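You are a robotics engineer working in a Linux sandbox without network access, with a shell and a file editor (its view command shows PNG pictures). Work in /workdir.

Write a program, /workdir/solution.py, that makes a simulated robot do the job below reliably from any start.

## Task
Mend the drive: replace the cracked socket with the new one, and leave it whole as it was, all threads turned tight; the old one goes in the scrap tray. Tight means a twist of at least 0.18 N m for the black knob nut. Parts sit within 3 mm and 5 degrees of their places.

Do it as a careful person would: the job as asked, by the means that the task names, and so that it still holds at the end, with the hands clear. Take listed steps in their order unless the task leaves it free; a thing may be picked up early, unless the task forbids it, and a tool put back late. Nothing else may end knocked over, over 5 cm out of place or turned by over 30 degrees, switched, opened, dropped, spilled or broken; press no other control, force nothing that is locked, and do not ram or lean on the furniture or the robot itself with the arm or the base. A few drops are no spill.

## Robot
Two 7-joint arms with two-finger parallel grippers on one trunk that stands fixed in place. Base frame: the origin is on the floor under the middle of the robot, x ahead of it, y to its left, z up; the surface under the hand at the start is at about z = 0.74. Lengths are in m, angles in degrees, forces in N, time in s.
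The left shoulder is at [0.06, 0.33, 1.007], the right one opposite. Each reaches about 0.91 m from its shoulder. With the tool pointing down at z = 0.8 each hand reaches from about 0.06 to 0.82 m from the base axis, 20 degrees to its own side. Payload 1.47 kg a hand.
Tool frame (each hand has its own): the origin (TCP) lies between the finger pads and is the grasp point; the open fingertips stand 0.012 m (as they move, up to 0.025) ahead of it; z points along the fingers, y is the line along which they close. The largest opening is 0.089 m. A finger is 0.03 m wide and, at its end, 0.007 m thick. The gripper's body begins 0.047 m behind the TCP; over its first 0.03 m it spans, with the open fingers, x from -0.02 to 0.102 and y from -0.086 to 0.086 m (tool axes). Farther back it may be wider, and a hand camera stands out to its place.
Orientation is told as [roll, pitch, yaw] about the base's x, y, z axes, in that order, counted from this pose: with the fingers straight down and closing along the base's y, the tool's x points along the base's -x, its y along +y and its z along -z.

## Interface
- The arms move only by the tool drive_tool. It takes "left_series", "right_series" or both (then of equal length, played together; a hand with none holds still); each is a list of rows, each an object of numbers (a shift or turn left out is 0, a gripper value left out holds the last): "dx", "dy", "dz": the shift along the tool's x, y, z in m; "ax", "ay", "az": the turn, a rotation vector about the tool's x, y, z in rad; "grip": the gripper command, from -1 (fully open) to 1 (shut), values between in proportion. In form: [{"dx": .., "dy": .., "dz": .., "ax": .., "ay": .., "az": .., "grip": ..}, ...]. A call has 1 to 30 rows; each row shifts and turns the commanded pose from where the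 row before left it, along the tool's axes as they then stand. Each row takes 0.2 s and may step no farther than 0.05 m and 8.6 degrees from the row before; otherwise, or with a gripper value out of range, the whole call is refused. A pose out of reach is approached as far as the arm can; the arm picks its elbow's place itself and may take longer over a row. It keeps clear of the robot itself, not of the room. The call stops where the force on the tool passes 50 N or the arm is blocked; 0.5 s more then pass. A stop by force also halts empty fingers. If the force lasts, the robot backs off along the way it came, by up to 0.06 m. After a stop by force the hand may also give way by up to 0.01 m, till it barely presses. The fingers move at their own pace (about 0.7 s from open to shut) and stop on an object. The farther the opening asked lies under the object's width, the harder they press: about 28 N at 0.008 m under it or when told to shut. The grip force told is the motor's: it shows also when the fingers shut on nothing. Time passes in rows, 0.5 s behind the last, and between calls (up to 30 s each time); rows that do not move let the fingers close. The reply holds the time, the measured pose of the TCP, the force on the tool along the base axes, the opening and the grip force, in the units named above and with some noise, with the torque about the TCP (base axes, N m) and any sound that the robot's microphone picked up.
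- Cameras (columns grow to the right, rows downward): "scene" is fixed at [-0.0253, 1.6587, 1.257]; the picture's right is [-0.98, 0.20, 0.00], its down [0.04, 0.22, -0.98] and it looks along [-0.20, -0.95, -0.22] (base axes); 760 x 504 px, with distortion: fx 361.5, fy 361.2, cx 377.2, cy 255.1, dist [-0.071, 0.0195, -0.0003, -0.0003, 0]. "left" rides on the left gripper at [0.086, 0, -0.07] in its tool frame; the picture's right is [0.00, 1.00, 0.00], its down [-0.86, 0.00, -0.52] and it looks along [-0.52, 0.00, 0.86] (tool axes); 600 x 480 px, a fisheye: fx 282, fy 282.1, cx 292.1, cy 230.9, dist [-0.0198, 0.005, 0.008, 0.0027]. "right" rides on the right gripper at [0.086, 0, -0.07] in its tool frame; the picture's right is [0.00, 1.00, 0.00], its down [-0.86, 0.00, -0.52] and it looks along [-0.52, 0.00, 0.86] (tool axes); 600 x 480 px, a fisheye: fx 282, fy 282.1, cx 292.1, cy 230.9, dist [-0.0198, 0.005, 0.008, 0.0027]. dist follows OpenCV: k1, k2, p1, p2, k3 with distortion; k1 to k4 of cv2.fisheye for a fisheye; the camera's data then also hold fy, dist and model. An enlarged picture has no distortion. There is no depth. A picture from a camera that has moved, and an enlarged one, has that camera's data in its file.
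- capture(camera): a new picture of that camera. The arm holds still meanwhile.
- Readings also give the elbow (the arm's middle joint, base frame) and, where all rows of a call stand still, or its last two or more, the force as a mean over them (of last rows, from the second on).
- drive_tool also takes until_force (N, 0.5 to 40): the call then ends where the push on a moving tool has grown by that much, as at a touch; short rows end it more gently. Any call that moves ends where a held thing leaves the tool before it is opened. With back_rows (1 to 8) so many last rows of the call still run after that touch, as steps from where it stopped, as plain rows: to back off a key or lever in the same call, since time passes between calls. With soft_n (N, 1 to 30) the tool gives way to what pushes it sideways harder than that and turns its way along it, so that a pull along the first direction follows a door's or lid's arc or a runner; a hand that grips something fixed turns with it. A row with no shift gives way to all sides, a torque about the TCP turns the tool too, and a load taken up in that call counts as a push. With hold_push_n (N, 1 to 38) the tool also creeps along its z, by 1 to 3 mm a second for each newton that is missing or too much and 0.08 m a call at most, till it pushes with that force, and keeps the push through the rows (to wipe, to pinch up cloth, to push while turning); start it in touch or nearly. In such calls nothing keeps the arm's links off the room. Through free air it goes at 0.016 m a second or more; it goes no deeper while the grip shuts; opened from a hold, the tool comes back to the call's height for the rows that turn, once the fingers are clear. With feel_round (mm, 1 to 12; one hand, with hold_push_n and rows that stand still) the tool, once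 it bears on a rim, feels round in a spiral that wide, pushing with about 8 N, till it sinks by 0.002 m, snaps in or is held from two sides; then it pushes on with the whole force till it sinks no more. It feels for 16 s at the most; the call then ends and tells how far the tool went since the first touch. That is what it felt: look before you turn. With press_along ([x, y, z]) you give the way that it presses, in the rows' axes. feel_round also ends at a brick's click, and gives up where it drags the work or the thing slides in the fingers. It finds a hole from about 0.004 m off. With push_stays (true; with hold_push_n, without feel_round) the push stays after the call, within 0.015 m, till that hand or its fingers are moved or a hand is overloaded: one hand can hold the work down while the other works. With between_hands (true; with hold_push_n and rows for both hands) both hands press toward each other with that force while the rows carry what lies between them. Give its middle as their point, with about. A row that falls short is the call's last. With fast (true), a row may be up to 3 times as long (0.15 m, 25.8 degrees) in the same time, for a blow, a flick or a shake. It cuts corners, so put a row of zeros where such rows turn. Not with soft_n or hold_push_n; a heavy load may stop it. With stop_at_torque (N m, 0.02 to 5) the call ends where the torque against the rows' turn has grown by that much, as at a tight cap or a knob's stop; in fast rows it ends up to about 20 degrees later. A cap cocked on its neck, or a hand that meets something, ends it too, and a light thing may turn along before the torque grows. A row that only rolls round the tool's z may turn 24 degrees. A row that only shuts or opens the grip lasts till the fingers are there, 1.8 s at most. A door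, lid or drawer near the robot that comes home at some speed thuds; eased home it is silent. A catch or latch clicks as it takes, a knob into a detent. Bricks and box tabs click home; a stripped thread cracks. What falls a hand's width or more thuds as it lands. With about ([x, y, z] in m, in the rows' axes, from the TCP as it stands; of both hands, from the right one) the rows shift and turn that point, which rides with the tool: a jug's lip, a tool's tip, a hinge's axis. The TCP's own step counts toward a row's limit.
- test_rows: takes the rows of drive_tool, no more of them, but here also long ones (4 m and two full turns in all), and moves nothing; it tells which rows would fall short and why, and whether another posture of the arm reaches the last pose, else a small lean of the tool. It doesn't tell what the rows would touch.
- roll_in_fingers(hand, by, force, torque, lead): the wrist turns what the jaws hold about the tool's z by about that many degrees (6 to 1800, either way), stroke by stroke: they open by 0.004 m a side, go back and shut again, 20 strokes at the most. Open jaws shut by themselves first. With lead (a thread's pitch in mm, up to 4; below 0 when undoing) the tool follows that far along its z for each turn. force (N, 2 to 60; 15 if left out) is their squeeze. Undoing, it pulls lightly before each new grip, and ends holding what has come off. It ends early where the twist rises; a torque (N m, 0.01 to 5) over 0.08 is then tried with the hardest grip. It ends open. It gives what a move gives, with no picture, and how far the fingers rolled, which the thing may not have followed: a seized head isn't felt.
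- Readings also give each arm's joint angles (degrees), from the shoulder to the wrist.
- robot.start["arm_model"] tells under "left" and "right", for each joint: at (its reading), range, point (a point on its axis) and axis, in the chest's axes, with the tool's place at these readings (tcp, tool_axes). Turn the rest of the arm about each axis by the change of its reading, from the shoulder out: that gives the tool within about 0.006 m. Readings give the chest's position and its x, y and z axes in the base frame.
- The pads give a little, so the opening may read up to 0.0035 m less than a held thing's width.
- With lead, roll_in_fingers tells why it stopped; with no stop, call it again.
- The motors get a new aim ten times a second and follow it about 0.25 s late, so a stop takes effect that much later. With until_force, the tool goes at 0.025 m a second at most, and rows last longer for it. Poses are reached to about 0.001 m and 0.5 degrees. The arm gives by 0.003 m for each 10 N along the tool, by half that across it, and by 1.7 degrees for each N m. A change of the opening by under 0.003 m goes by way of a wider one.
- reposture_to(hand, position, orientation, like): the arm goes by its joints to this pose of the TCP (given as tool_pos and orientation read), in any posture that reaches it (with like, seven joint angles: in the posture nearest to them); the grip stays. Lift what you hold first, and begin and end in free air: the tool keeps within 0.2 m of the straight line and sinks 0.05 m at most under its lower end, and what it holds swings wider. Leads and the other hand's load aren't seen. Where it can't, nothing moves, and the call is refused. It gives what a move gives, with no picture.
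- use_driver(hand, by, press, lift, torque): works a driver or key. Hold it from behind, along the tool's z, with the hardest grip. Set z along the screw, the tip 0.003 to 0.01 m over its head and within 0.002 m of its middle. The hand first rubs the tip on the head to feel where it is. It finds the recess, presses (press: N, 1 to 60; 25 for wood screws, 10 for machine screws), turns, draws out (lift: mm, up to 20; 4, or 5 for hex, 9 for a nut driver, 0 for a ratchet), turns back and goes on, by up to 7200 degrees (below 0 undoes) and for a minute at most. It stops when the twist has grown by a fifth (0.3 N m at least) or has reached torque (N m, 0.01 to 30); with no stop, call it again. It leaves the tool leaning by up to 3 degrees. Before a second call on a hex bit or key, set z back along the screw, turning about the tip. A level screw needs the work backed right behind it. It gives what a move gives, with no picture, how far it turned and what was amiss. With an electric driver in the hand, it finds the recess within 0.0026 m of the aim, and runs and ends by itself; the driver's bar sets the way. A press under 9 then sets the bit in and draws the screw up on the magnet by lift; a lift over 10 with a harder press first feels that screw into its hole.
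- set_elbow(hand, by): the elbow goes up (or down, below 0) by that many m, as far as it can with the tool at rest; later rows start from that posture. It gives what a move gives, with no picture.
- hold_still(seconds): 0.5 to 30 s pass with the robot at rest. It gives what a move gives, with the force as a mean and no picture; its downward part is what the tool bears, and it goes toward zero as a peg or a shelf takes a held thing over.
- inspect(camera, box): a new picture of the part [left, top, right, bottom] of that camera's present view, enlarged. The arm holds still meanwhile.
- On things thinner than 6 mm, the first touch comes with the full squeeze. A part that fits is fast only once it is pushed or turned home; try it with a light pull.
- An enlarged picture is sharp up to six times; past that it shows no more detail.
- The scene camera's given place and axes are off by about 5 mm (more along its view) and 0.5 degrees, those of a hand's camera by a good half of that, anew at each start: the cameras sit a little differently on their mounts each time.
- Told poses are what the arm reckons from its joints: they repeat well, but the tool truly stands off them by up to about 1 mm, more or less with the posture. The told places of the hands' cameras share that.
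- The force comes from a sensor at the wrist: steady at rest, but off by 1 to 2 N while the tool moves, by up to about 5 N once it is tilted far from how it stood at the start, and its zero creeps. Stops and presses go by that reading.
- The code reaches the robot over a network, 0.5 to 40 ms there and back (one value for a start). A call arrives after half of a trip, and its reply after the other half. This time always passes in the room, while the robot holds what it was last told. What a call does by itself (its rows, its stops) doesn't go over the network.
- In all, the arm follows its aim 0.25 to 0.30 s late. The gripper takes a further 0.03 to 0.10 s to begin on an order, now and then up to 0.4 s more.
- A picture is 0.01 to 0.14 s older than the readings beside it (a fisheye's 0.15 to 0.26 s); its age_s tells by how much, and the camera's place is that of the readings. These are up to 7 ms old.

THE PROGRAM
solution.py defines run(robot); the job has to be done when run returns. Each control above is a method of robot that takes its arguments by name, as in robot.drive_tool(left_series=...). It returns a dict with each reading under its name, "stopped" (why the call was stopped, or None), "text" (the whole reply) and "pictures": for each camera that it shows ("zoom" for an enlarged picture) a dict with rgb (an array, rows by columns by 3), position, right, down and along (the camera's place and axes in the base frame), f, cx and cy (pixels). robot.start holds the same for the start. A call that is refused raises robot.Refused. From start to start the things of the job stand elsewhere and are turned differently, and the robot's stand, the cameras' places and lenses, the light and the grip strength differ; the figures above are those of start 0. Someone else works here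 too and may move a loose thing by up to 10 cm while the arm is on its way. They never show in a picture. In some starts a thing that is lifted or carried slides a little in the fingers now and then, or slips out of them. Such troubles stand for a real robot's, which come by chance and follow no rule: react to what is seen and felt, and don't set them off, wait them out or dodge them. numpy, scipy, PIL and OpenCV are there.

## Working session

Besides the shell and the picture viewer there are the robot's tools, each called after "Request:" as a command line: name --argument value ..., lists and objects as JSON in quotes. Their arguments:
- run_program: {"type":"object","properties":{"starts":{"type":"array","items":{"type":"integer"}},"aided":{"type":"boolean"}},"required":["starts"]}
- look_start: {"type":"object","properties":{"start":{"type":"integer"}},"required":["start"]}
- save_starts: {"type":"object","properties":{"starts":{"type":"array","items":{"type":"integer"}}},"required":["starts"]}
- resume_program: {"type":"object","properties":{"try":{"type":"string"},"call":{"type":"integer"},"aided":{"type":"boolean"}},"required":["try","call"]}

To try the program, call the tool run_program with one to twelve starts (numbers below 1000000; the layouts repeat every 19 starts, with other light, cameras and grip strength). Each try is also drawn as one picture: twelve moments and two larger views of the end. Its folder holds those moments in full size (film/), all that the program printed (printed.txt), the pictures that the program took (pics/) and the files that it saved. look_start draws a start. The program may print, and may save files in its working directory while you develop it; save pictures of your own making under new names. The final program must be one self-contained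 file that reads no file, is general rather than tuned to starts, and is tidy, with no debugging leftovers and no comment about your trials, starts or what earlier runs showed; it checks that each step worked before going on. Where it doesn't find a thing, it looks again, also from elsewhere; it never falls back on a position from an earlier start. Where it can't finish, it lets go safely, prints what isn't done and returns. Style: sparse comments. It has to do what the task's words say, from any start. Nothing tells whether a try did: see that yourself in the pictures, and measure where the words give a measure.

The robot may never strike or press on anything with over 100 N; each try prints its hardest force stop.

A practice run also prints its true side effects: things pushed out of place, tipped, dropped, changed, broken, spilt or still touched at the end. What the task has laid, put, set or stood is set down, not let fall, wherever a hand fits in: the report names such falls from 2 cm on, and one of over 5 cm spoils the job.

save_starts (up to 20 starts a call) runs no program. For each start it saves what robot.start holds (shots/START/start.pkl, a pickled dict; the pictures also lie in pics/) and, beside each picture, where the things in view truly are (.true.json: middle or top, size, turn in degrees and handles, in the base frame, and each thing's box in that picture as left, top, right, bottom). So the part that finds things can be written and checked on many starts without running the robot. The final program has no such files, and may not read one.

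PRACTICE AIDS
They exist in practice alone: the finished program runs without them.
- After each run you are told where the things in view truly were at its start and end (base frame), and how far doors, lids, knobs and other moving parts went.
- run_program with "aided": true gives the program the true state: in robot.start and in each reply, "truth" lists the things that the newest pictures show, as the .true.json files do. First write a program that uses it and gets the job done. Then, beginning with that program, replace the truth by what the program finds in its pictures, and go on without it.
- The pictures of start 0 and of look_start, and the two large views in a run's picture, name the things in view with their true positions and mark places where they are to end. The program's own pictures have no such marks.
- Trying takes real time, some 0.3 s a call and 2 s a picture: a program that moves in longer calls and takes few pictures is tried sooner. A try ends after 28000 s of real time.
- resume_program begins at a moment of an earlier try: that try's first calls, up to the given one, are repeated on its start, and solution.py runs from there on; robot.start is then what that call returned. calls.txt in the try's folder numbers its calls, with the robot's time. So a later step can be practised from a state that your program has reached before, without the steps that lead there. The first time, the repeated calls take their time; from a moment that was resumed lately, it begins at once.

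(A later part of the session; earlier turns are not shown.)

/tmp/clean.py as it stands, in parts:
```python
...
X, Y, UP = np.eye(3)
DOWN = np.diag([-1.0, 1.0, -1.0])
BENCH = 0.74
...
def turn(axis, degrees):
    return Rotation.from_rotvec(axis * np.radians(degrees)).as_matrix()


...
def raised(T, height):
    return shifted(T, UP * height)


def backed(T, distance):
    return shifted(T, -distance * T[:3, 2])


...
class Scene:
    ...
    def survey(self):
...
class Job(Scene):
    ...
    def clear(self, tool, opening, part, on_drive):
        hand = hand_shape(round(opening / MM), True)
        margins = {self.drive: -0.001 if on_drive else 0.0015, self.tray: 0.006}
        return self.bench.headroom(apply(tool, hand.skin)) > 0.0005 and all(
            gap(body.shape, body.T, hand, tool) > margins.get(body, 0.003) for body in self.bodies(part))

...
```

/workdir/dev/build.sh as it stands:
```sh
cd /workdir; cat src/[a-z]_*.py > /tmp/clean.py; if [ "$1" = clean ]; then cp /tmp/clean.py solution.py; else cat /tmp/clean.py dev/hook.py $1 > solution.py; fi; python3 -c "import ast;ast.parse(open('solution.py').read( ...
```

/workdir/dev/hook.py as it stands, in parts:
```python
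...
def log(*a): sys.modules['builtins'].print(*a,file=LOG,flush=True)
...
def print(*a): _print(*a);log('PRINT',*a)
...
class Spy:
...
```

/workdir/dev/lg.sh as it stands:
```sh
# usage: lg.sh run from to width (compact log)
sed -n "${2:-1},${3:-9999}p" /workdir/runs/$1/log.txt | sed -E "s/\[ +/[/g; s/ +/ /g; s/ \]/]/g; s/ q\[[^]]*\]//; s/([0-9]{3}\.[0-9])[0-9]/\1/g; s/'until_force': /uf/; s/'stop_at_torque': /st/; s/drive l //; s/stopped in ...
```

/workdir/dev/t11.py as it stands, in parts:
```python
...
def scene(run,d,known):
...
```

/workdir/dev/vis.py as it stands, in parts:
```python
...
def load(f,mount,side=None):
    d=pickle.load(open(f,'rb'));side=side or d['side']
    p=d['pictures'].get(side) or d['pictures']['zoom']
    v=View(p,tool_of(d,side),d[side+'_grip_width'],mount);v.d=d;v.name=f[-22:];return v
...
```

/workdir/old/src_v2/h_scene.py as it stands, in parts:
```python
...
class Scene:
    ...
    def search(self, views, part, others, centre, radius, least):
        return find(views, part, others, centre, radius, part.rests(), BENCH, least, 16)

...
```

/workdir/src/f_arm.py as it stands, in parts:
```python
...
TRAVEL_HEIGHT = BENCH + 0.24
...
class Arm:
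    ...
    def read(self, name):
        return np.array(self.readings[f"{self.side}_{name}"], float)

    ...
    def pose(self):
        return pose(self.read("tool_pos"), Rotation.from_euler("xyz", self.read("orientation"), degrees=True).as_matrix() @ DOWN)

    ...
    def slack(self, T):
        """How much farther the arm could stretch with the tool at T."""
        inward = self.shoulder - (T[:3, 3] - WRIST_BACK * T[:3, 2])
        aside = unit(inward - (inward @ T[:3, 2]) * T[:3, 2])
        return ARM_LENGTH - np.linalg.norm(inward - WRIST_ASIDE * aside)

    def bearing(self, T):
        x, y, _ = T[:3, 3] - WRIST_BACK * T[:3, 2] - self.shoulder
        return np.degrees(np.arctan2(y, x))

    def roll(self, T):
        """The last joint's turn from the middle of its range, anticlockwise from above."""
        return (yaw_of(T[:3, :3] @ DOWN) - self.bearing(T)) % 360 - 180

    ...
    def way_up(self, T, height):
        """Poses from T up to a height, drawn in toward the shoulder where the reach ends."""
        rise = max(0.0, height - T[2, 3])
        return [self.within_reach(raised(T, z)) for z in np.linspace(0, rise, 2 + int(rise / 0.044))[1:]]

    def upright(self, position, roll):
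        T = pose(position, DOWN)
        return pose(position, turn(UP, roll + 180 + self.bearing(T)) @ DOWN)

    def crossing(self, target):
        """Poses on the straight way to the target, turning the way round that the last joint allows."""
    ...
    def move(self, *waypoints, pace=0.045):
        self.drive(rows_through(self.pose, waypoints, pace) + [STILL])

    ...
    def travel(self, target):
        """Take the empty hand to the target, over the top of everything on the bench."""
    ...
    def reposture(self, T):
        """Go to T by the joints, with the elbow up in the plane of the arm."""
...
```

View /tmp/m.png

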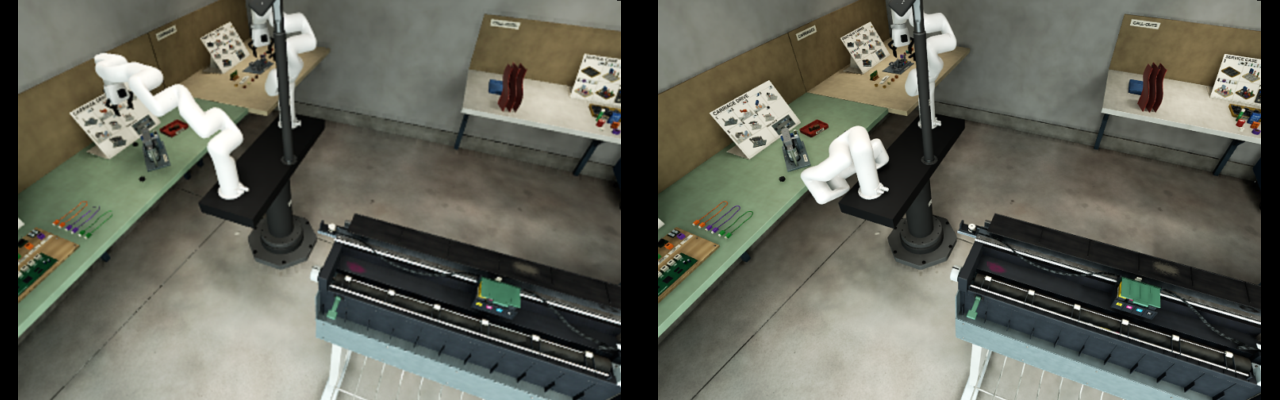

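```bash
cd /workdir && cat > /tmp/k.py <<'E'
import pickle,sys,numpy as np
sys.path.insert(0,'/workdir/dev');from kin import *
np.set_printoptions(precision=3,suppress=True,linewidth=200)
d=pickle.load(open('/workdir/shots/8/start.pkl','rb'));print(d['chest position'])
K=Kin(d['arm_model']['left'],np.array(d['chest position']))
for q in ([28,70,-42,118,-1,-65,43],[-19,77,40,141,-19,-90,-48],[-18,105,58,135,-21,-94,-78],[-7,61,1,54,1,74,-3]):
    t,R,P,A=K.fk(np.radians(q));print(q,'tcp',t,'elbow',P[3],'wrist',P[5],'j7',P[6],'axis6',A[5])
E
python3 /tmp/k.py; sed -n 765,812p runs/019_start121/log.txt | sed -E "s/\[ +/[/g; s/ +/ /g; s/ \]/]/g; s/ M\[[^]]*\]//; s/([0-9]{3}\.[0-9])[0-9]/\1/g" | grep -v "^ true" | cut -c1-240; python3 - <<'E'
import json
for s in (0,8,12):
    import glob
    f=glob.glob(f'/workdir/shots/{s}/**/*scene.true.json',recursive=True)[0]
    T=json.load(open(f));T=T if isinstance(T,list) else T['things']
    print(s,[(t['name'],t.get('centre') or t.get('top'),t.get('size'),t.get('yaw')) for t in T if any(k in t['name'] for k in('bench','table','leaflet','card','sheet'))])
E
```

```text
[-0.0, -0.0, 1.0069]
[28, 70, -42, 118, -1, -65, 43] tcp [0.692 0.402 0.765] elbow [0.331 0.225 1.07 ] wrist [0.437 0.426 0.802] j7 [0.553 0.387 0.82 ] axis6 [0.164 0.76  0.628]
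[-19, 77, 40, 141, -19, -90, -48] tcp [0.5   0.103 0.776] elbow [0.349 0.394 1.034] wrist [0.252 0.173 0.779] j7 [0.372 0.173 0.807] axis6 [ 0.176  0.655 -0.735]
[-18, 105, 58, 135, -21, -94, -78] tcp [0.454 0.015 0.765] elbow [0.336 0.373 0.904] wrist [0.203 0.065 0.801] j7 [0.325 0.084 0.796] axis6 [-0.082  0.268 -0.96 ]
[-7, 61, 1, 54, 1, 74, -3] tcp [0.718 0.398 0.773] elbow [0.34  0.363 1.103] wrist [0.681 0.401 1.029] j7 [0.741 0.405 0.921] axis6 [-0.121  0.992 -0.031]
 c617 drive l t1059 n5 {'until_force': 15} p[735.9 252.5 785.3] o[0.2 -13.7 -114.9] F[-0.4 -0.7 0.3] w30.1 q[-1 61 7 54 7 70 65] 
 fit [122] first knob nut m0.76 [-3.11 0.41 10.51] r[174.5 12.8 -22.8] d[0.28 1.03 0.23 -0.1 0.01 0.33] | 
> park left (real 1758)
 c619 drive l t1066 n24 p[705.5 355.1 816.8] o[1.8 75.9 -172.9] F[0.8 -1.3 -1.6] w30.1 q[-6 33 5 121 -175 50 175] 
 fit [123] first knob nut m0.90 [-2.9 0.66 10.58] r[174.6 12.9 -23.1] d[0.21 0.26 0.06 0.05 0.05 -0.31] | 
 c621 drive l t1069 n12 {'until_force': 5.0} p[706. 353.2 773.5] o[-2.1 75.8 -177.2] F[0.6 -0.9 0.3] w30.1 q[-6 40 5 119 -176 55 175] left hand out of reach, approached as far as the arm can: row 11 (row 11: joint 5, 7 at its end (1 is at t
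PRINT first knob nut: the left hand fell short of its aim
> recover (real 1775)
 c622 drive l t1071 n5 {'until_force': 15} p[705.9 352. 787.5] o[-2.3 76. -177.3] F[0.6 -1.3 -1.9] w30.1 q[-6 38 6 120 -175 54 174] 
> park left (real 1778)
 c623 drive l t1073 n3 p[705.1 354.8 818.7] o[0. 76.1 -175.1] F[0.7 -1.3 -1.9] w30.1 q[-6 33 5 121 -175 50 175] 
 fit [124] first knob nut m0.94 [-3.03 0.59 10.25] r[174.6 12.9 -23.4] d[-0.13 -0.07 -0.32 0.07 0.01 -0.31] | 
 c625 drive l t1076 n14 {'until_force': 5.0} p[706. 354.8 773.5] o[0. 75.8 -175.1] F[0.9 -1. 0.3] w30.1 q[-6 40 5 119 -176 55 175] stopped in row 14 (left hand): TOUCH 
 c626 drive l t1077 n1 p[706. 354.7 773.3] o[0.1 75.7 -175.] F[0.67 -1.09 -1.19] w38.1 q[-6 40 5 119 -176 54 175] 
 c627 drive l t1079 n7 p[638.9 348.4 790.9] o[0. 75.8 -175.] F[0.8 -1.3 -1.8] w38.1 q[-7 30 6 134 -175 61 176] 
 c628 drive l t1080 n1 p[638.8 348.5 790.8] o[0. 75.8 -175.] F[0.66 -1.21 -1.73] w74.9 q[-7 30 6 134 -175 61 176] 
 c629 drive l t1082 n6 p[638. 349. 980.] o[0. 75.9 -175.1] F[0.6 -1.5 -1.7] w74.9 q[-9 1 8 133 -173 31 174] 
 c630 repos l t1086 n0 p[706.3 372.1 1020.1] o[0.3 0.1 -62.8] F[-0.3 -0.7 0.2] w74.9 q[-1 39 -5 53 3 88 112] 
 c631 drive l t1087 n3 p[706.1 373.7 1019.9] o[-0.4 -0.1 -62.8] F[-0.32 -0.64 0.07] w74.9 q[-2 40 -4 51 3 89 112] 
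 c633 repos l t1090 n0 p[719.2 355.3 1019.6] o[-0.2 -0.1 -177.7] F[0.2 -0.6 0.1] w74.9 q[-3 45 1 43 -1 92 0] 
 c634 drive l t1092 n3 p[719.2 355.1 1019.8] o[0.4 0. -177.8] F[-0.06 -0.88 0.14] w74.9 q[-3 45 1 43 0 92 0] 
 c636 repos l t1095 n0 p[707.6 337. 1019.8] o[0.1 0.2 67.3] F[0. -0.8 0.3] w74.9 q[-2 40 3 52 -2 89 -113] 
 c637 drive l t1096 n3 p[707.4 335.9 1019.9] o[-0.1 -0.1 67.1] F[-0.22 -0.68 0.01] w74.9 q[-2 39 3 53 -2 88 -113] 
 search [125, 126, 127] s2.15 [691.6 339.5 753.9] y7.8 t93.1; s2.12 [694.3 365.6 752.2] y-67.2 t85.5; 6s
 c639 repos l t1103 n0 p[686.7 333.9 979.9] o[-0.1 -0.1 67.1] F[-0.1 -0.8 0.2] w74.9 q[-2 32 3 71 -2 77 -112] 
 c640 drive l t1104 n6 p[686.4 334.4 839.4] o[0.1 0. 67.1] F[0.1 -0.9 0.2] w74.9 q[-3 38 4 85 -3 57 -112] 
 c642 drive l t1106 n5 p[686.7 335. 980.6] o[0.1 0. 67.1] F[-0.2 -0.8 0.2] w74.9 q[-4 32 4 71 -2 77 -112] 
 c643 repos l t1109 n0 p[714.5 353.1 979.9] o[0.2 0. -178.2] F[-0.1 -0.8 -0.1] w74.9 q[-2 40 -1 58 1 82 0] 
 c644 drive l t1111 n6 p[714.7 354. 839.9] o[-0.3 0.1 -177.7] F[0.1 -0.6 0.3] w74.9 q[-2 44 -1 75 0 62 0] 
 c646 drive l t1113 n5 p[715.2 354.2 980.3] o[-0.3 0.1 -177.7] F[-0.2 -0.8 -0.1] w74.9 q[-2 40 -1 58 0 82 0] 
 c647 repos l t1116 n0 p[685.4 370.9 980.] o[-0.1 0.1 -62.8] F[-0.2 -0.7 0.] w74.9 q[-1 32 -4 71 2 77 112] 
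 c648 drive l t1118 n6 p[685.3 370.3 839.9] o[0.1 -0.1 -63.2] F[-0.1 -0.7 -0.1] w74.9 q[0 38 -5 85 3 57 111] 
 search [128, 129, 130] s2.13 [701.1 350.0 745.7] y61.0 t39.5; s2.11 [701.2 350.1 745.6] y-73.7 t40.0; 7s
 settle True m0.83 [701.0 350.2 745.7] y60.1 t39.1
NOTE located True first knob nut [701.0 350.2 745.7] y15.1 t39.1 m0.83 {[0.695, 0.352, 0.752] y-163.0 t39 z[0.732, 0.772]} {[0.484, 0.124, 0.873] y-123.0 t0 z[0.863, 0.883]} loc130
> pick left first knob nut lean 19 w29 (real 1852)
 c650 drive l t1128 n5 p[686.1 369.8 980.1] o[0.2 -0.1 -63.2] F[-0.1 -0.7 -0.2] w74.9 q[0 32 -6 71 3 77 112] 
 c651 repos l t1131 n0 p[662.8 362.7 980.1] o[4.3 18.8 172.7] F[-0.1 -0.7 -0.4] w74.9 q[15 14 -23 104 19 47 -25] 
 c652 drive l t1133 n6 p[663.2 364. 841.3] o[4.2 19.3 172.3] F[-0.2 -0.7 -0.3] w74.9 q[10 25 -16 112 31 29 -37] 
 c653 drive l t1134 n1 p[663.3 363.9 841.3] o[4.2 19.3 172.3] F[-0.17 -0.78 -0.33] w38.1 q[10 25 -16 112 31 29 -37] 
 fit [131] first knob nut m0.83 [700.3 350.5 745.5] y16.5 t39.5 d[-0.67 0.27 -0.24 0.31 -0.44 1.49] | 
 c655 drive l t1138 n15 {'until_force': 5.0} p[683.5 354.1 775.5] o[4.3 19.2 174.1] F[-0.2 -0.7 -0.3] w38.1 q[10 36 -13 107 37 23 -39] 
 fit [132] first knob nut m0.84 [700.0 350.5 745.4] y16.6 t39.5 d[-0.29 0.01 -0.1 0.02 -0.03 0.14] | 
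0 []
8 []
12 []
```

```bash
cd /workdir && python3 - <<'E'
import json,glob
for s in range(19):
    f=glob.glob(f'/workdir/shots/{s}/**/*left.true.json',recursive=True)[0]
    T=json.load(open(f));T=T if isinstance(T,list) else T['things']
    print(s,[(t['name'][:9],t.get('centre')[:2],t.get('yaw')) for t in T if 'centre' in t and any(k in t['name'] for k in('frame','tray','new','leaf','card'))])
E
cat > dev/x_tip.py <<'E'
def run(robot):
    job=Job(Spy(robot));job.survey();arm=job.arms[0];rng=np.random.default_rng(0)
    for xy in ((.45,.52),(.62,.55),(.72,.4),(.42,.33)):
        for psi in (50,-50,70,-70,90,-90,110,-110,130,-130):
            T=pose((*xy,BENCH+.05),DOWN)
            for _ in range(8):
                R=turn(UP,arm.bearing(T)+psi+180)@DOWN@turn(Y,78);T=pose(T[:3,3],R)
            ok=job.clear(T,.04,None,False) and arm.slack(T)>.012
            log('CASE',xy,psi,'z',R[:,2],'x',R[:,0],'roll %.0f slack %.3f'%(arm.roll(T),arm.slack(T)),ok)
            if not ok: continue
            try:
                arm.travel(arm.upright((.55,.3,BENCH+.22),rng.uniform(-100,100)))
                hi=raised(T,.13)
                arm.move(*arm.crossing(hi)[1:],pace=.04)
                arm.move(*arm.way_up(T,hi[2,3])[::-1],T,pace=.02)
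                log('RES',xy,psi,arm.read('joint angles'))
                arm.move(backed(T,.07),pace=.02);arm.move(*arm.way_up(arm.pose,TRAVEL_HEIGHT))
            except (Trouble,robot.Refused) as e:
                log('RES',xy,psi,arm.read('joint angles'),e)
                try: arm.move(raised(arm.pose,TRAVEL_HEIGHT-arm.pose[2,3]))
                except Trouble: pass
                arm.reposture(arm.upright((.55,.3,BENCH+.26),0))
E
bash dev/build.sh dev/x_tip.py
```

```text
0 [('drive fra', [0.564, 0.118], -100.0), ('new socke', [0.359, 0.041], -84.0), ('scrap tra', [0.458, -0.145], -60.0)]
1 [('drive fra', [0.539, 0.235], -132.0), ('new socke', [0.663, 0.054], -25.0), ('scrap tra', [0.484, -0.113], -44.0)]
2 [('drive fra', [0.601, 0.149], -81.0), ('new socke', [0.424, 0.09], -81.0), ('scrap tra', [0.553, -0.223], -89.0)]
3 [('drive fra', [0.52, 0.138], -99.0), ('new socke', [0.547, -0.143], -127.0), ('drive lea', [0.731, -0.042], -87.0), ('scrap tra', [0.536, -0.337], -84.0)]
4 [('drive fra', [0.552, 0.173], -85.0), ('new socke', [0.406, 0.01], -172.0), ('scrap tra', [0.573, -0.069], 161.0)]
5 [('drive fra', [0.571, 0.012], -91.0), ('new socke', [0.472, -0.223], -15.0), ('scrap tra', [0.509, -0.418], -84.0)]
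6 [('drive fra', [0.672, 0.097], -87.0), ('new socke', [0.518, 0.235], 47.0)]
7 [('drive fra', [0.574, 0.179], -152.0), ('new socke', [0.449, -0.222], -54.0)]
8 [('drive fra', [0.615, 0.238], -41.0), ('new socke', [0.566, -0.06], 179.0)]
9 [('drive fra', [0.599, 0.245], -112.0), ('new socke', [0.522, -0.177], 171.0), ('scrap tra', [0.515, 0.001], 177.0)]
10 [('drive fra', [0.568, 0.191], -85.0), ('new socke', [0.448, 0.143], -48.0), ('scrap tra', [0.561, -0.026], -179.0)]
11 [('drive fra', [0.658, 0.081], -65.0), ('new socke', [0.48, -0.063], -143.0), ('scrap tra', [0.583, -0.245], -120.0)]
12 [('drive fra', [0.55, 0.135], -122.0), ('new socke', [0.557, -0.112], 37.0)]
13 [('drive fra', [0.656, 0.112], -110.0), ('new socke', [0.547, -0.215], 101.0)]
14 [('drive fra', [0.631, 0.149], -91.0), ('new socke', [0.456, 0.125], -137.0), ('scrap tra', [0.628, -0.271], -83.0)]
15 [('drive fra', [0.612, 0.194], -123.0), ('new socke', [0.592, -0.038], -113.0), ('scrap tra', [0.555, -0.249], -92.0)]
16 [('drive fra', [0.532, 0.165], -126.0), ('new socke', [0.609, -0.054], -157.0)]
17 [('drive fra', [0.644, 0.135], -13.0), ('new socke', [0.683, -0.171], -175.0)]
18 [('drive fra', [0.633, 0.146], -125.0), ('new socke', [0.723, -0.042], 151.0), ('scrap tra', [0.563, -0.121], 30.0)]
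1774 solution.py
```

Request:
run_program --starts '[5]'

```text
start 5: the program ran to its end; ended at 533 s after 212 calls; force stops 0; side effects: none; picture: runs/020_start5/film.png
truly, at the start (base frame, m): drive frame middle [0.571, 0.012, 0.805], turned -91.0 degrees; new socket middle [0.472, -0.223, 0.752], turned -15.0 degrees; keeper block middle [0.577, -0.036, 0.846], turned -91.0 degrees; drive motor middle [0.563, 0.04, 0.816], turned -91.0 degrees; pulley guard middle [0.578, 0.012, 0.872], turned -91.0 degrees; tension spring pack middle [0.529, -0.015, 0.864], turned -91.0 degrees; black knob nut middle [0.58, 0.117, 0.873], turned -91.0 degrees; black knob nut middle [0.576, -0.093, 0.873], turned -91.0 degrees; cracked socket middle [0.577, -0.018, 0.828], turned -91.0 degrees; scrap tray top [0.509, -0.418, 0.744], turned -81.0 degrees; scrap tray middle [0.509, -0.418, 0.752], turned -84.0 degrees
truly, at the end (base frame, m): drive frame middle [0.565, -0.014, 0.805], turned -87.0 degrees; new socket middle [0.472, -0.223, 0.752], turned -15.0 degrees; keeper block middle [0.573, -0.062, 0.846], turned -87.0 degrees; drive motor middle [0.555, 0.014, 0.816], turned -89.0 degrees; pulley guard middle [0.571, -0.013, 0.872], turned -87.0 degrees; tension spring pack middle [0.524, -0.043, 0.864], turned -87.0 degrees; black knob nut middle [0.567, 0.092, 0.873], turned -81.0 degrees; black knob nut middle [0.576, -0.118, 0.873], turned -87.0 degrees; cracked socket middle [0.572, -0.043, 0.828], turned -87.0 degrees; scrap tray top [0.509, -0.418, 0.744], turned -81.0 degrees; scrap tray middle [0.509, -0.418, 0.752], turned -84.0 degrees
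```

```bash
cd /workdir && cat > /tmp/k.py <<'E'
import pickle,sys,re,numpy as np
sys.path.insert(0,'/workdir/dev');from kin import *
np.set_printoptions(precision=3,suppress=True,linewidth=200)
d=pickle.load(open('/workdir/shots/5/start.pkl','rb'))
K=Kin(d['arm_model']['left'],np.array(d['chest position']))
for l in open('/workdir/runs/020_start5/log.txt'):
    if l.startswith('CASE'): c=l.strip();c=c[c.index('roll'):]
    if l.startswith('CASE') and 'False' in l: print(l[:24],c)
    if l.startswith('RES'):
        q=np.array(re.search(r'\[(.*?)\]',l).group(1).split(),float);t,R,P,A=K.fk(np.radians(q))
        print(l[:l.index('[')],c[:-5],q.round().astype(int),'elbow z%.0f wrist z%.0f'%(1e3*(P[3,2]-.74),1e3*(P[5,2]-.74)),l[l.index(']')+1:].strip())
    m=re.search(r'F\[(.*?)\]',l)
    if m and np.abs(np.array(m.group(1).split(),float)).max()>6: print('   ',l[:230])
E
python3 /tmp/k.py
```

```text
RES (0.45, 0.52) 50  roll 49 slack 0.414 [ -22   24   16  157 -136   82  175] elbow z516 wrist z176 
RES (0.45, 0.52) -50  roll -49 slack 0.414 [  -9   28  -34  158  141   88 -170] elbow z507 wrist z174 
RES (0.45, 0.52) 70  roll 70 slack 0.386 [-100  -96  118  128  176  -12  -60] elbow z210 wrist z82 the left hand was stopped in row 11 (left hand): the arm was blocked (forearm on something outside); the commanded pose is now the measured one
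RES (0.45, 0.52) -70  roll -70 slack 0.386 [ -30   28  -23  149  116   85 -171] elbow z504 wrist z175 
RES (0.45, 0.52) 90  roll 90 slack 0.328 [  7  31  -2 137 -89  77 167] elbow z492 wrist z174 
RES (0.45, 0.52) -90  roll -90 slack 0.328 [  69  -84 -129  112 -152  -36   39] elbow z264 wrist z43 
RES (0.45, 0.52) 110  roll 110 slack 0.241 [ -4  40  10 119 -72  91 161] elbow z460 wrist z172 
RES (0.45, 0.52) -110  roll -110 slack 0.241 [  52  -95 -112  124  -21   52  -99] elbow z221 wrist z113 
RES (0.45, 0.52) 130  roll 130 slack 0.139 [  3  51  -3  96 -47  99 154] elbow z413 wrist z169 
RES (0.45, 0.52) -130  roll -130 slack 0.139 [  71 -100 -104   98  -23   85 -101] elbow z203 wrist z115 
RES (0.62, 0.55) 50  roll 50 slack 0.254 [  15   41  -23  121 -123   54  171] elbow z457 wrist z174 
RES (0.62, 0.55) -50  roll -50 slack 0.254 [ -32   38   -4  122  130   66 -162] elbow z467 wrist z173 
RES (0.62, 0.55) 70  roll 70 slack 0.216 [ 14  45 -18 112 -99  60 157] elbow z441 wrist z170 
RES (0.62, 0.55) -70  roll -70 slack 0.216 [ -32   43   -9  113  110   74 -154] elbow z447 wrist z169 
RES (0.62, 0.55) 90  roll 90 slack 0.149 [ 14  53 -17  97 -75  70 146] elbow z405 wrist z162 
CASE (0.62, 0.55) -90 z  roll -90 slack 0.149 False
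RES (0.62, 0.55) 110  roll 110 slack 0.061 [ -5  66  11  68 -75 101 139] elbow z338 wrist z158 
CASE (0.62, 0.55) -110 z roll -110 slack 0.061 False
CASE (0.62, 0.55) 130 z  roll 130 slack -0.036 False
CASE (0.62, 0.55) -130 z roll -130 slack -0.036 False
RES (0.72, 0.4) 50  roll 50 slack 0.193 [  22   47  -18  106 -119   52  163] elbow z431 wrist z172 
RES (0.72, 0.4) -50  roll -50 slack 0.193 [ -16   44   -2  108  126   61 -156] elbow z439 wrist z171 
RES (0.72, 0.4) 70  roll 70 slack 0.153 [ 60  84 -68 102 -35  19 128] elbow z279 wrist z148 
RES (0.72, 0.4) -70  roll -70 slack 0.153 [ -20   51   -4   97  105   70 -147] elbow z413 wrist z164 
RES (0.72, 0.4) 90  roll 90 slack 0.085 [ 17  76  -1  38 103 -77 -69] elbow z289 wrist z224 the left hand fell short of its aim
RES (0.72, 0.4) -90  roll -90 slack 0.085 [ -30   62    6   78   79   77 -138] elbow z361 wrist z155 
CASE (0.72, 0.4) 110 z [ roll 110 slack -0.004 False
CASE (0.72, 0.4) -110 z  roll -110 slack -0.004 False
CASE (0.72, 0.4) 130 z [ roll 130 slack -0.100 False
CASE (0.72, 0.4) -130 z  roll -130 slack -0.100 False
RES (0.42, 0.33) 50  roll 32 slack 0.485 [  44   -5  -29  178 -153   74  175] elbow z563 wrist z230 the left hand fell short of its aim
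RES (0.42, 0.33) -50  roll -32 slack 0.485 [  30 -104 -142  164 -176   16   34] elbow z154 wrist z102 the left hand fell short of its aim
RES (0.42, 0.33) 70  roll 70 slack 0.459 [ -13   28   42  165 -123   97  175] elbow z507 wrist z175 
RES (0.42, 0.33) 70  roll 70 slack 0.459 [ -22   40   64  169 -110  114  175] elbow z477 wrist z191 the left hand fell short of its aim
RES (0.42, 0.33) -70  roll -70 slack 0.459 [  47  -94 -126  170   15  -13 -140] elbow z217 wrist z159 
RES (0.42, 0.33) -70  roll -70 slack 0.459 [  47  -94 -126  170   15  -13 -140] elbow z217 wrist z159 the left hand was stopped in row 1 (left hand): the arm was blocked (arm near the robot's body); the commanded pose is now the measured one
RES (0.42, 0.33) 90  roll 90 slack 0.410 [  -4   31   40  153 -100   97  175] elbow z496 wrist z175 
RES (0.42, 0.33) -90  roll -90 slack 0.410 [  74  -84 -132  132 -153  -26   29] elbow z260 wrist z37 
RES (0.42, 0.33) 110  roll 110 slack 0.325 [ 26  32  11 137 -72  87 170] elbow z490 wrist z174 
RES (0.42, 0.33) -110  roll -110 slack 0.325 [  65  -79 -118  144   -5   41 -114] elbow z298 wrist z132 
RES (0.42, 0.33) 130  roll 130 slack 0.219 [ 24  41   8 116 -51  97 164] elbow z454 wrist z174 
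RES (0.42, 0.33) -130  roll -130 slack 0.219 [  -8   44  -26  115   58  105 -170] elbow z444 wrist z176 
```

```bash
cd /workdir && grep -n -A7 -E "^CASE \(0.45, 0.52\) (70|-90) |^CASE \(0.72, 0.4\) (70|90) " runs/020_start5/log.txt | sed -E "s/\[ +/[/g; s/ +/ /g; s/ \]/]/g; s/ M\[[^]]*\]//; s/([0-9]{3}\.[0-9])[0-9]/\1/g" | cut -c1-200
```

```text
34:CASE (0.45, 0.52) 70 z [0.42 0.88 -0.21] x [0.09 0.19 0.98] roll 70 slack 0.386 True
35- c27 repos l t70 n0 p[550.7 299.8 979.8] o[0.2 0. 84.5] F[0. 0.1 -0.1] w88.9 q[-1 4 5 110 0 66 -92] 
36- c28 drive l t72 n3 p[549.2 300.4 960.] o[-0.2 0. 85.] F[-0.2 0.1 0.1] w88.9 q[-1 4 5 113 0 62 -91] 
37- c29 drive l t78 n30 p[450.3 520.3 920.] o[-0.1 78.1 -115.6] F[0. 0.1 0.3] w88.9 q[-98 -82 100 136 176 -11 -82] 
38- c30 drive l t79 n1 p[450.4 520. 920.3] o[-0.1 78.1 -115.7] F[0. 0.1 0.37] w88.9 q[-98 -82 100 136 176 -11 -83] 
39- c31 drive l t82 n11 p[451.8 519.4 811.] o[5.1 78.8 -110.6] F[-0.1 0. 0.] w88.9 q[-100 -96 118 128 176 -12 -60] stopped in row 11 (left hand): the arm was blocked (forearm on something outside) the
40-RES (0.45, 0.52) 70 [-99.8 -96.4 117.5 128.4 176.2 -12.2 -59.6] the left hand was stopped in row 11 (left hand): the arm was blocked (forearm on something outside); the commanded pose is now the me
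41- c32 drive l t83 n5 p[451.2 520.3 978.2] o[4.3 78.7 -111.3] F[-0.2 0.1 0.2] w88.9 q[-96 -74 96 138 154 -13 -66] the left forearm leant on something, up to 13 N hardest press of base, trunk or arm s
--
59:CASE (0.45, 0.52) -90 z [0.85 -0.49 -0.21] x [0.18 -0.1 0.98] roll -90 slack 0.328 True
60- c46 repos l t119 n0 p[549.6 300.3 979.7] o[0. 0.2 -100.7] F[-0.1 -0.1 -0.2] w88.9 q[5 4 -2 111 0 66 83] hardest press of base, trunk or arm so far: 48 N stops so far: 1
61- c47 drive l t120 n3 p[549.8 300. 960.3] o[0.1 -0.3 -101.2] F[0.2 0. -0.2] w88.9 q[5 4 -2 113 0 63 82] hardest press of base, trunk or arm so far: 48 N stops so far: 1
62- c48 drive l t126 n25 p[450.6 519.5 920.5] o[0.1 77.6 149.8] F[-0.2 -0.7 0.2] w88.9 q[60 -76 -106 119 -168 -34 73] hardest press of base, trunk or arm so far: 48 N stops so far: 1
63- c49 drive l t129 n11 p[450.3 519.6 789.9] o[0.1 78.2 150.] F[-0.1 -0.6 0.2] w88.9 q[69 -84 -129 112 -152 -36 39] hardest press of base, trunk or arm so far: 48 N stops so far: 1
64-RES (0.45, 0.52) -90 [68.6 -84.3 -128.6 111.6 -151.6 -36.4 39.2]
65- c50 drive l t130 n5 p[390.9 554.8 804.7] o[0.1 78.2 150.1] F[-0.3 -0.6 -0.1] w88.9 q[63 -78 -131 111 -153 -46 40] hardest press of base, trunk or arm so far: 48 N stops so far: 1
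66- c51 drive l t132 n5 p[390.7 554.4 980.3] o[0.2 78.1 150.1] F[-0.2 -0.6 0.1] w88.9 q[54 -55 -114 121 -142 -51 54] hardest press of base, trunk or arm so far: 48 N stops so far: 1
--
169:CASE (0.72, 0.4) 70 z [0.55 0.81 -0.21] x [0.12 0.17 0.98] roll 70 slack 0.153 True
170- c126 repos l t325 n0 p[549.9 299.9 980.6] o[-0.1 0.2 136.5] F[0.1 0.2 -0.4] w88.9 q[4 3 0 111 0 66 -40] hardest press of base, trunk or arm so far: 48 N stops so far: 1
171- c127 drive l t326 n3 p[549.7 299.9 959.6] o[0.2 -0.3 136.5] F[0.2 0.3 -0.1] w88.9 q[4 5 0 113 0 63 -40] hardest press of base, trunk or arm so far: 48 N stops so far: 1
172- c128 drive l t331 n24 p[720.7 399.7 920.] o[0. 78.1 -124.1] F[0.4 0.2 0.] w88.9 q[64 68 -74 108 -40 20 118] hardest press of base, trunk or arm so far: 48 N stops so far: 1
173- c129 drive l t334 n11 p[719.4 400.3 790.7] o[0. 78.1 -124.2] F[0.2 0.2 0.3] w88.9 q[60 84 -68 102 -35 19 128] hardest press of base, trunk or arm so far: 48 N stops so far: 1
174-RES (0.72, 0.4) 70 [60.3 83.7 -67.7 101.7 -35.4 18.9 128.4]
175- c130 drive l t336 n5 p[679.7 348.3 803.7] o[-1. 78.1 -124.5] F[0.3 0.3 0.3] w88.9 q[70 78 -66 109 -36 25 129] the left wrist leant on something, up to 15 N hardest press of base, trunk or arm so 
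176- c131 drive l t338 n6 p[681.6 343.6 980.2] o[0.4 77.9 -123.2] F[0.1 0.2 0.2] w88.9 q[77 59 -79 113 -40 28 112] the left wrist leant on something, up to 15 N hardest press of base, trunk or arm so 
--
185:CASE (0.72, 0.4) 90 z [0.26 0.94 -0.21] x [0.05 0.2 0.98] roll 90 slack 0.085 True
186- c138 repos l t354 n0 p[549.4 299.6 979.5] o[0. 0. 82.] F[0.4 0.2 0.] w88.9 q[0 4 3 111 0 66 -94] hardest press of base, trunk or arm so far: 48 N stops so far: 1
187- c139 drive l t355 n3 p[550.6 300.6 960.3] o[0. 0. 82.1] F[0.3 0.3 -0.1] w88.9 q[0 4 3 113 0 63 -94] hardest press of base, trunk or arm so far: 48 N stops so far: 1
188- c140 drive l t362 n30 p[708.3 394.3 923.] o[0.2 72.9 -115.6] F[0.5 0. 0.2] w88.9 q[18 70 -1 49 102 -74 -64] hardest press of base, trunk or arm so far: 48 N stops so far: 1
189- c141 drive l t363 n3 p[710.7 395.1 922.4] o[0.4 74. -114.] F[0.1 0.4 0.1] w88.9 q[17 76 -1 38 103 -77 -69] left hand out of reach, approached as far as the arm can: row 1 (row 1: the arm is stret
190-RES (0.72, 0.4) 90 [17.1 75.7 -0.7 37.7 102.7 -76.9 -69.] the left hand fell short of its aim
191- c142 drive l t364 n3 p[710. 395.4 980.5] o[0.5 74.1 -113.9] F[0.5 0.5 0.1] w88.9 q[17 71 1 36 103 -79 -76] hardest press of base, trunk or arm so far: 48 N stops so far: 1
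192- c143 repos l t369 n0 p[549.7 300.4 1000.2] o[0. 0.1 176.6] F[0.4 0.2 -0.1] w88.9 q[8 3 -5 108 0 69 0] hardest press of base, trunk or arm so far: 48 N stops so far: 1
```

```bash
cd /workdir && NOM=1 bash dev/lg.sh 019_start120 396 407 250; echo ...; NOM=1 bash dev/lg.sh 019_start120 427 490 230 | grep -v "^ true"
```

```text
> pick left new socket lean 0 w67 (real 1051)
 c323 drive r t596 n5 p[751.4 -172.6 980.] o[0.5 8. 167.8] F[0. -0.1 -0.2] w77.3 
 c324 repos r t598 n0 p[279.9 -490.2 1097.2] o[0. 0.3 144.] F[0.1 -0.1 -0.1] w77.3 
 c325 drive r t599 n3 p[279.9 -489.4 1097.5] o[0.1 -0.5 144.] F[0.19 -0.21 -0.13] w77.3 
 c326 repos l t603 n0 p[517. 235.5 980.1] o[-0.1 0.2 -42.9] F[-0.1 -0.6 0.4] w40.1 
 c327 t605 n6 p[517.3 235.5 836.5] o[0.1 -0.3 -42.8] F[0.4 -0.8 0.4] w40.1 
 c328 t606 n1 p[517.3 235.4 836.5] o[0.1 -0.3 -42.8] F[0.34 -0.7 0.2] w76.8 
 fit [44] new socket m0.93 [517.9 235.2 740.3] y47.2 t0.1 d[1.24 -0.42 0.16 0. 0. 0.1] | 
 true {[0.518, 0.235, 0.752] y47.0 t0}
 c330 t610 n15 {uf5.0} p[517.3 235.1 775.9] o[0. -0.3 -42.8] F[0. -0.5 1.4] w76.8 row 14 TOUCH 
PRINT new socket: the fingers met something on the way to it
> recover (real 1067)
...
NOTE located True new socket [466.5 176.3 741.6] y46.0 t0.9 m0.84 {[0.467, 0.176, 0.752] y46.0 t0} loc050
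> pick left new socket lean 13 w67 (real 1129)
 c353 t653 n4 p[469.4 201.2 980.1] o[-0.3 -0.1 -84.7] F[0.2 -0.9 -0.3] w76.8 
 c354 repos l t657 n0 p[481.2 163. 980.] o[0.1 -13. 135.9] F[-0.8 -0.8 0.] w76.8 
 c355 t658 n6 p[480.6 162.3 836.1] o[0.1 -13.1 136.] F[-0.3 -0.3 0.] w76.8 
 c356 t659 n1 p[480.8 162.3 836.4] o[0.1 -13. 136.] F[-0.41 -0.46 -0.01] w76.8 
 fit [51] new socket m0.92 [466.2 176.2 741.2] y46.8 t0.9 d[-0.38 -0.14 -0.39 0.01 -0. 0.82] | 
 c358 t663 n16 {uf5.0} p[469.5 173. 765.5] o[0.3 -13.7 136.8] F[-0.4 -1. 0.] w76.8 
 fit [52] new socket m0.86 [465.7 176.7 741.1] y46.6 t0.1 d[-0.48 0.53 1.17 -0.05 -0.12 -0.2] | 
 c360 t664 n2 p[469.2 173.8 766.8] o[0. -14.1 136.9] F[-0.5 -0.9 -0.1] w76.8 
 c361 t666 n1 p[469.2 173.7 766.9] o[0. -14.1 136.9] F[-0.58 -0.88 0.1] w67.2 
 c362 t668 n5 {uf15} p[469.1 173.5 781.1] o[0. -14.1 136.9] F[-0.7 -0.7 -0.6] w67.2 
 fit [53] new socket m0.87 [1.74 0.57 26.26] r[14.5 -0.1 90.] d[-0.35 0.42 -0.95 0.09 0.44 -0.04] | 
> install left new socket (real 1154)
 c364 t673 n21 p[673. 66. 906.8] o[0.2 -14.8 2.9] F[0.4 -0.8 -0.2] w67.2 
 fit [54] new socket m0.86 [1.8 0.55 26.08] r[14.6 -0.1 90.] d[0.06 -0.03 -0.18 0.01 0.06 -0.06] | drive m0.90 [677.2 98.39 740.1] y-87.1 t0.1 d[0.35 2.01 0.19 0.03 -0.03 -0.11] | 
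 c366 t676 n14 {uf5.0} p[674.4 68.6 851.5] o[0.2 -14.8 3.] F[0.3 -0.8 0.2] w67.2 
 fit [55] new socket m0.85 [1.29 0.52 25.85] r[14.7 -0.2 90.1] d[-0.51 -0.02 -0.23 0.03 0.14 0.12] | drive m0.87 [677.5 98.21 740.4] y-87.2 t0.1 d[0.35 -0.17 0.3 0.03 0.01 -0.09] | 
PRINT new socket: it has slid in the fingers
> recover (real 1168)
 c368 t678 n5 {uf15} p[674.7 68.4 866.9] o[0.1 -14.4 3.] F[0.2 -1.1 -0.4] w67.2 
> park left (real 1170)
 c369 t682 n18 p[538.6 171.2 862.6] o[-0.1 -14.7 122.9] F[-0.5 -0.7 -0.2] w67.2 
 fit [56] new socket m0.88 [1.76 0.43 26.4] r[15. -0.2 90.] d[0.47 -0.09 0.55 0.02 0.25 -0.1] | 
 c371 t688 n23 {uf5.0} p[537.2 170.8 771.3] o[0.4 -14.9 122.7] F[-0.7 -0.7 -0.5] w67.2 
 c372 t689 n14 {uf3} p[537.6 170.9 766.9] o[0.3 -14.9 122.7] F[-0.4 -0.6 -0.2] w67.2 row 5 TOUCH 
 c373 t690 n1 p[537.6 170.9 766.8] o[0.3 -14.9 122.7] F[-0.43 -0.63 -0.4] w76.8 
 c374 t692 n6 p[547.8 155.6 834.4] o[0.3 -14.8 122.7] F[-0.4 -0.5 0.] w76.8 
 fit [57] new socket m0.91 [535.2 174.1 740.7] y33.2 t0.2 d[0.91 -0.76 -0.2 -0.01 -0.01 0.46] | 
> pick left new socket lean 0 w67 (real 1188)
 c376 t694 n5 p[547.8 154.9 980.2] o[0.3 -14.8 122.7] F[-0.1 -0.5 -0.4] w76.8 
 c377 repos l t698 n0 p[535.3 174.5 980.] o[0. 0.1 -56.7] F[0.1 -0.8 0.5] w76.8 
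 c378 t700 n6 p[535.1 173.2 836.8] o[-0.1 0. -56.9] F[0.4 -1.3 0.7] w76.8 
 c379 t701 n1 p[535.2 173.7 836.5] o[-0.1 0. -56.9] F[0.09 -1.26 0.48] w76.8 
 fit [58] new socket m0.93 [536.2 173.7 740.3] y32.9 t0.0 d[1.01 -0.4 0.31 -0.01 -0.01 -0.34] | 
 c381 t705 n15 {uf5.0} p[536.4 173.7 767.1] o[-0.1 0. -57.4] F[-0.1 -1.1 0.3] w76.8 
 fit [59] new socket m0.90 [536.0 173.6 740.8] y32.6 t0.1 d[-0.25 -0.11 0.84 0.07 0.01 -0.21] | 
 c383 t706 n1 p[536.4 173.8 767.3] o[-0.1 0. -57.4] F[0.18 -0.99 0.13] w66.7 
 c384 t708 n5 {uf15} p[536.7 173.2 782.3] o[-0.1 0. -57.4] F[-0.2 -0.9 -0.1] w66.7 
 fit [60] new socket m0.88 [-0.18 0.25 26.88] r[-0.2 -0. -90.] d[-0.21 0.61 -0.42 0.09 0.18 0.25] | 
> install left new socket (real 1205)
 c386 t713 n19 p[678.8 69.9 907.2] o[0.1 0. -176.8] F[0.1 -0.8 0.1] w66.7 
 fit [61] new socket m0.86 [0.23 0.26 26.57] r[0.1 0. -90.] d[0.41 0.01 -0.31 0.03 -0.3 -0.04] | drive m0.87 [676.7 97.4 740.2] y-87.1 t0.0 d[-0.83 -0.82 -0.22 0.02 0.03 0.15] | 
 c388 t716 n14 {uf5.0} p[678.2 68.6 852.9] o[0. -0.1 -177.3] F[-0.1 -1.1 0.1] w66.7 
 fit [62] new socket m0.81 [-0.04 0.6 26.64] r[-0.2 0. -89.8] d[-0.27 0.34 0.07 0.03 0.32 0.22] | drive m0.87 [676.6 97.23 740.4] y-87.2 t0.1 d[-0.13 -0.17 0.13 -0.02 0.05 -0.11] | 
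> push_home left (real 1218)
 c390 t718 n8 {uf8} p[678. 68.3 849.8] o[0. -0.1 -177.3] F[-0.9 -0.8 0.6] w66.7 row 6 TOUCH 
 c391 t719 n2 {uf15} p[678.7 68.3 853.] o[0. 0. -177.3] F[-0.1 -0.9 0.2] w66.7 
 c392 t721 n3 {uf5.0} p[677.5 69.1 854.] o[0. 0. -176.8] F[0.04 -1.02 0.14] w66.7 
 fit [63] new socket m0.81 [0.24 0.33 26.69] r[-0.1 -0. -89.9] d[0.27 -0.28 0.05 -0.08 -0.14 -0.09] | drive m0.88 [676.6 97.53 740.4] y-87.2 t0.1 d[-0. 0.3 0.01 -0.01 0.05 0.01] | 
 c394 t722 n2 p[678.5 68.3 852.3] o[0. -0.1 -177.2] F[0.2 -0.7 0.] w66.7 
```

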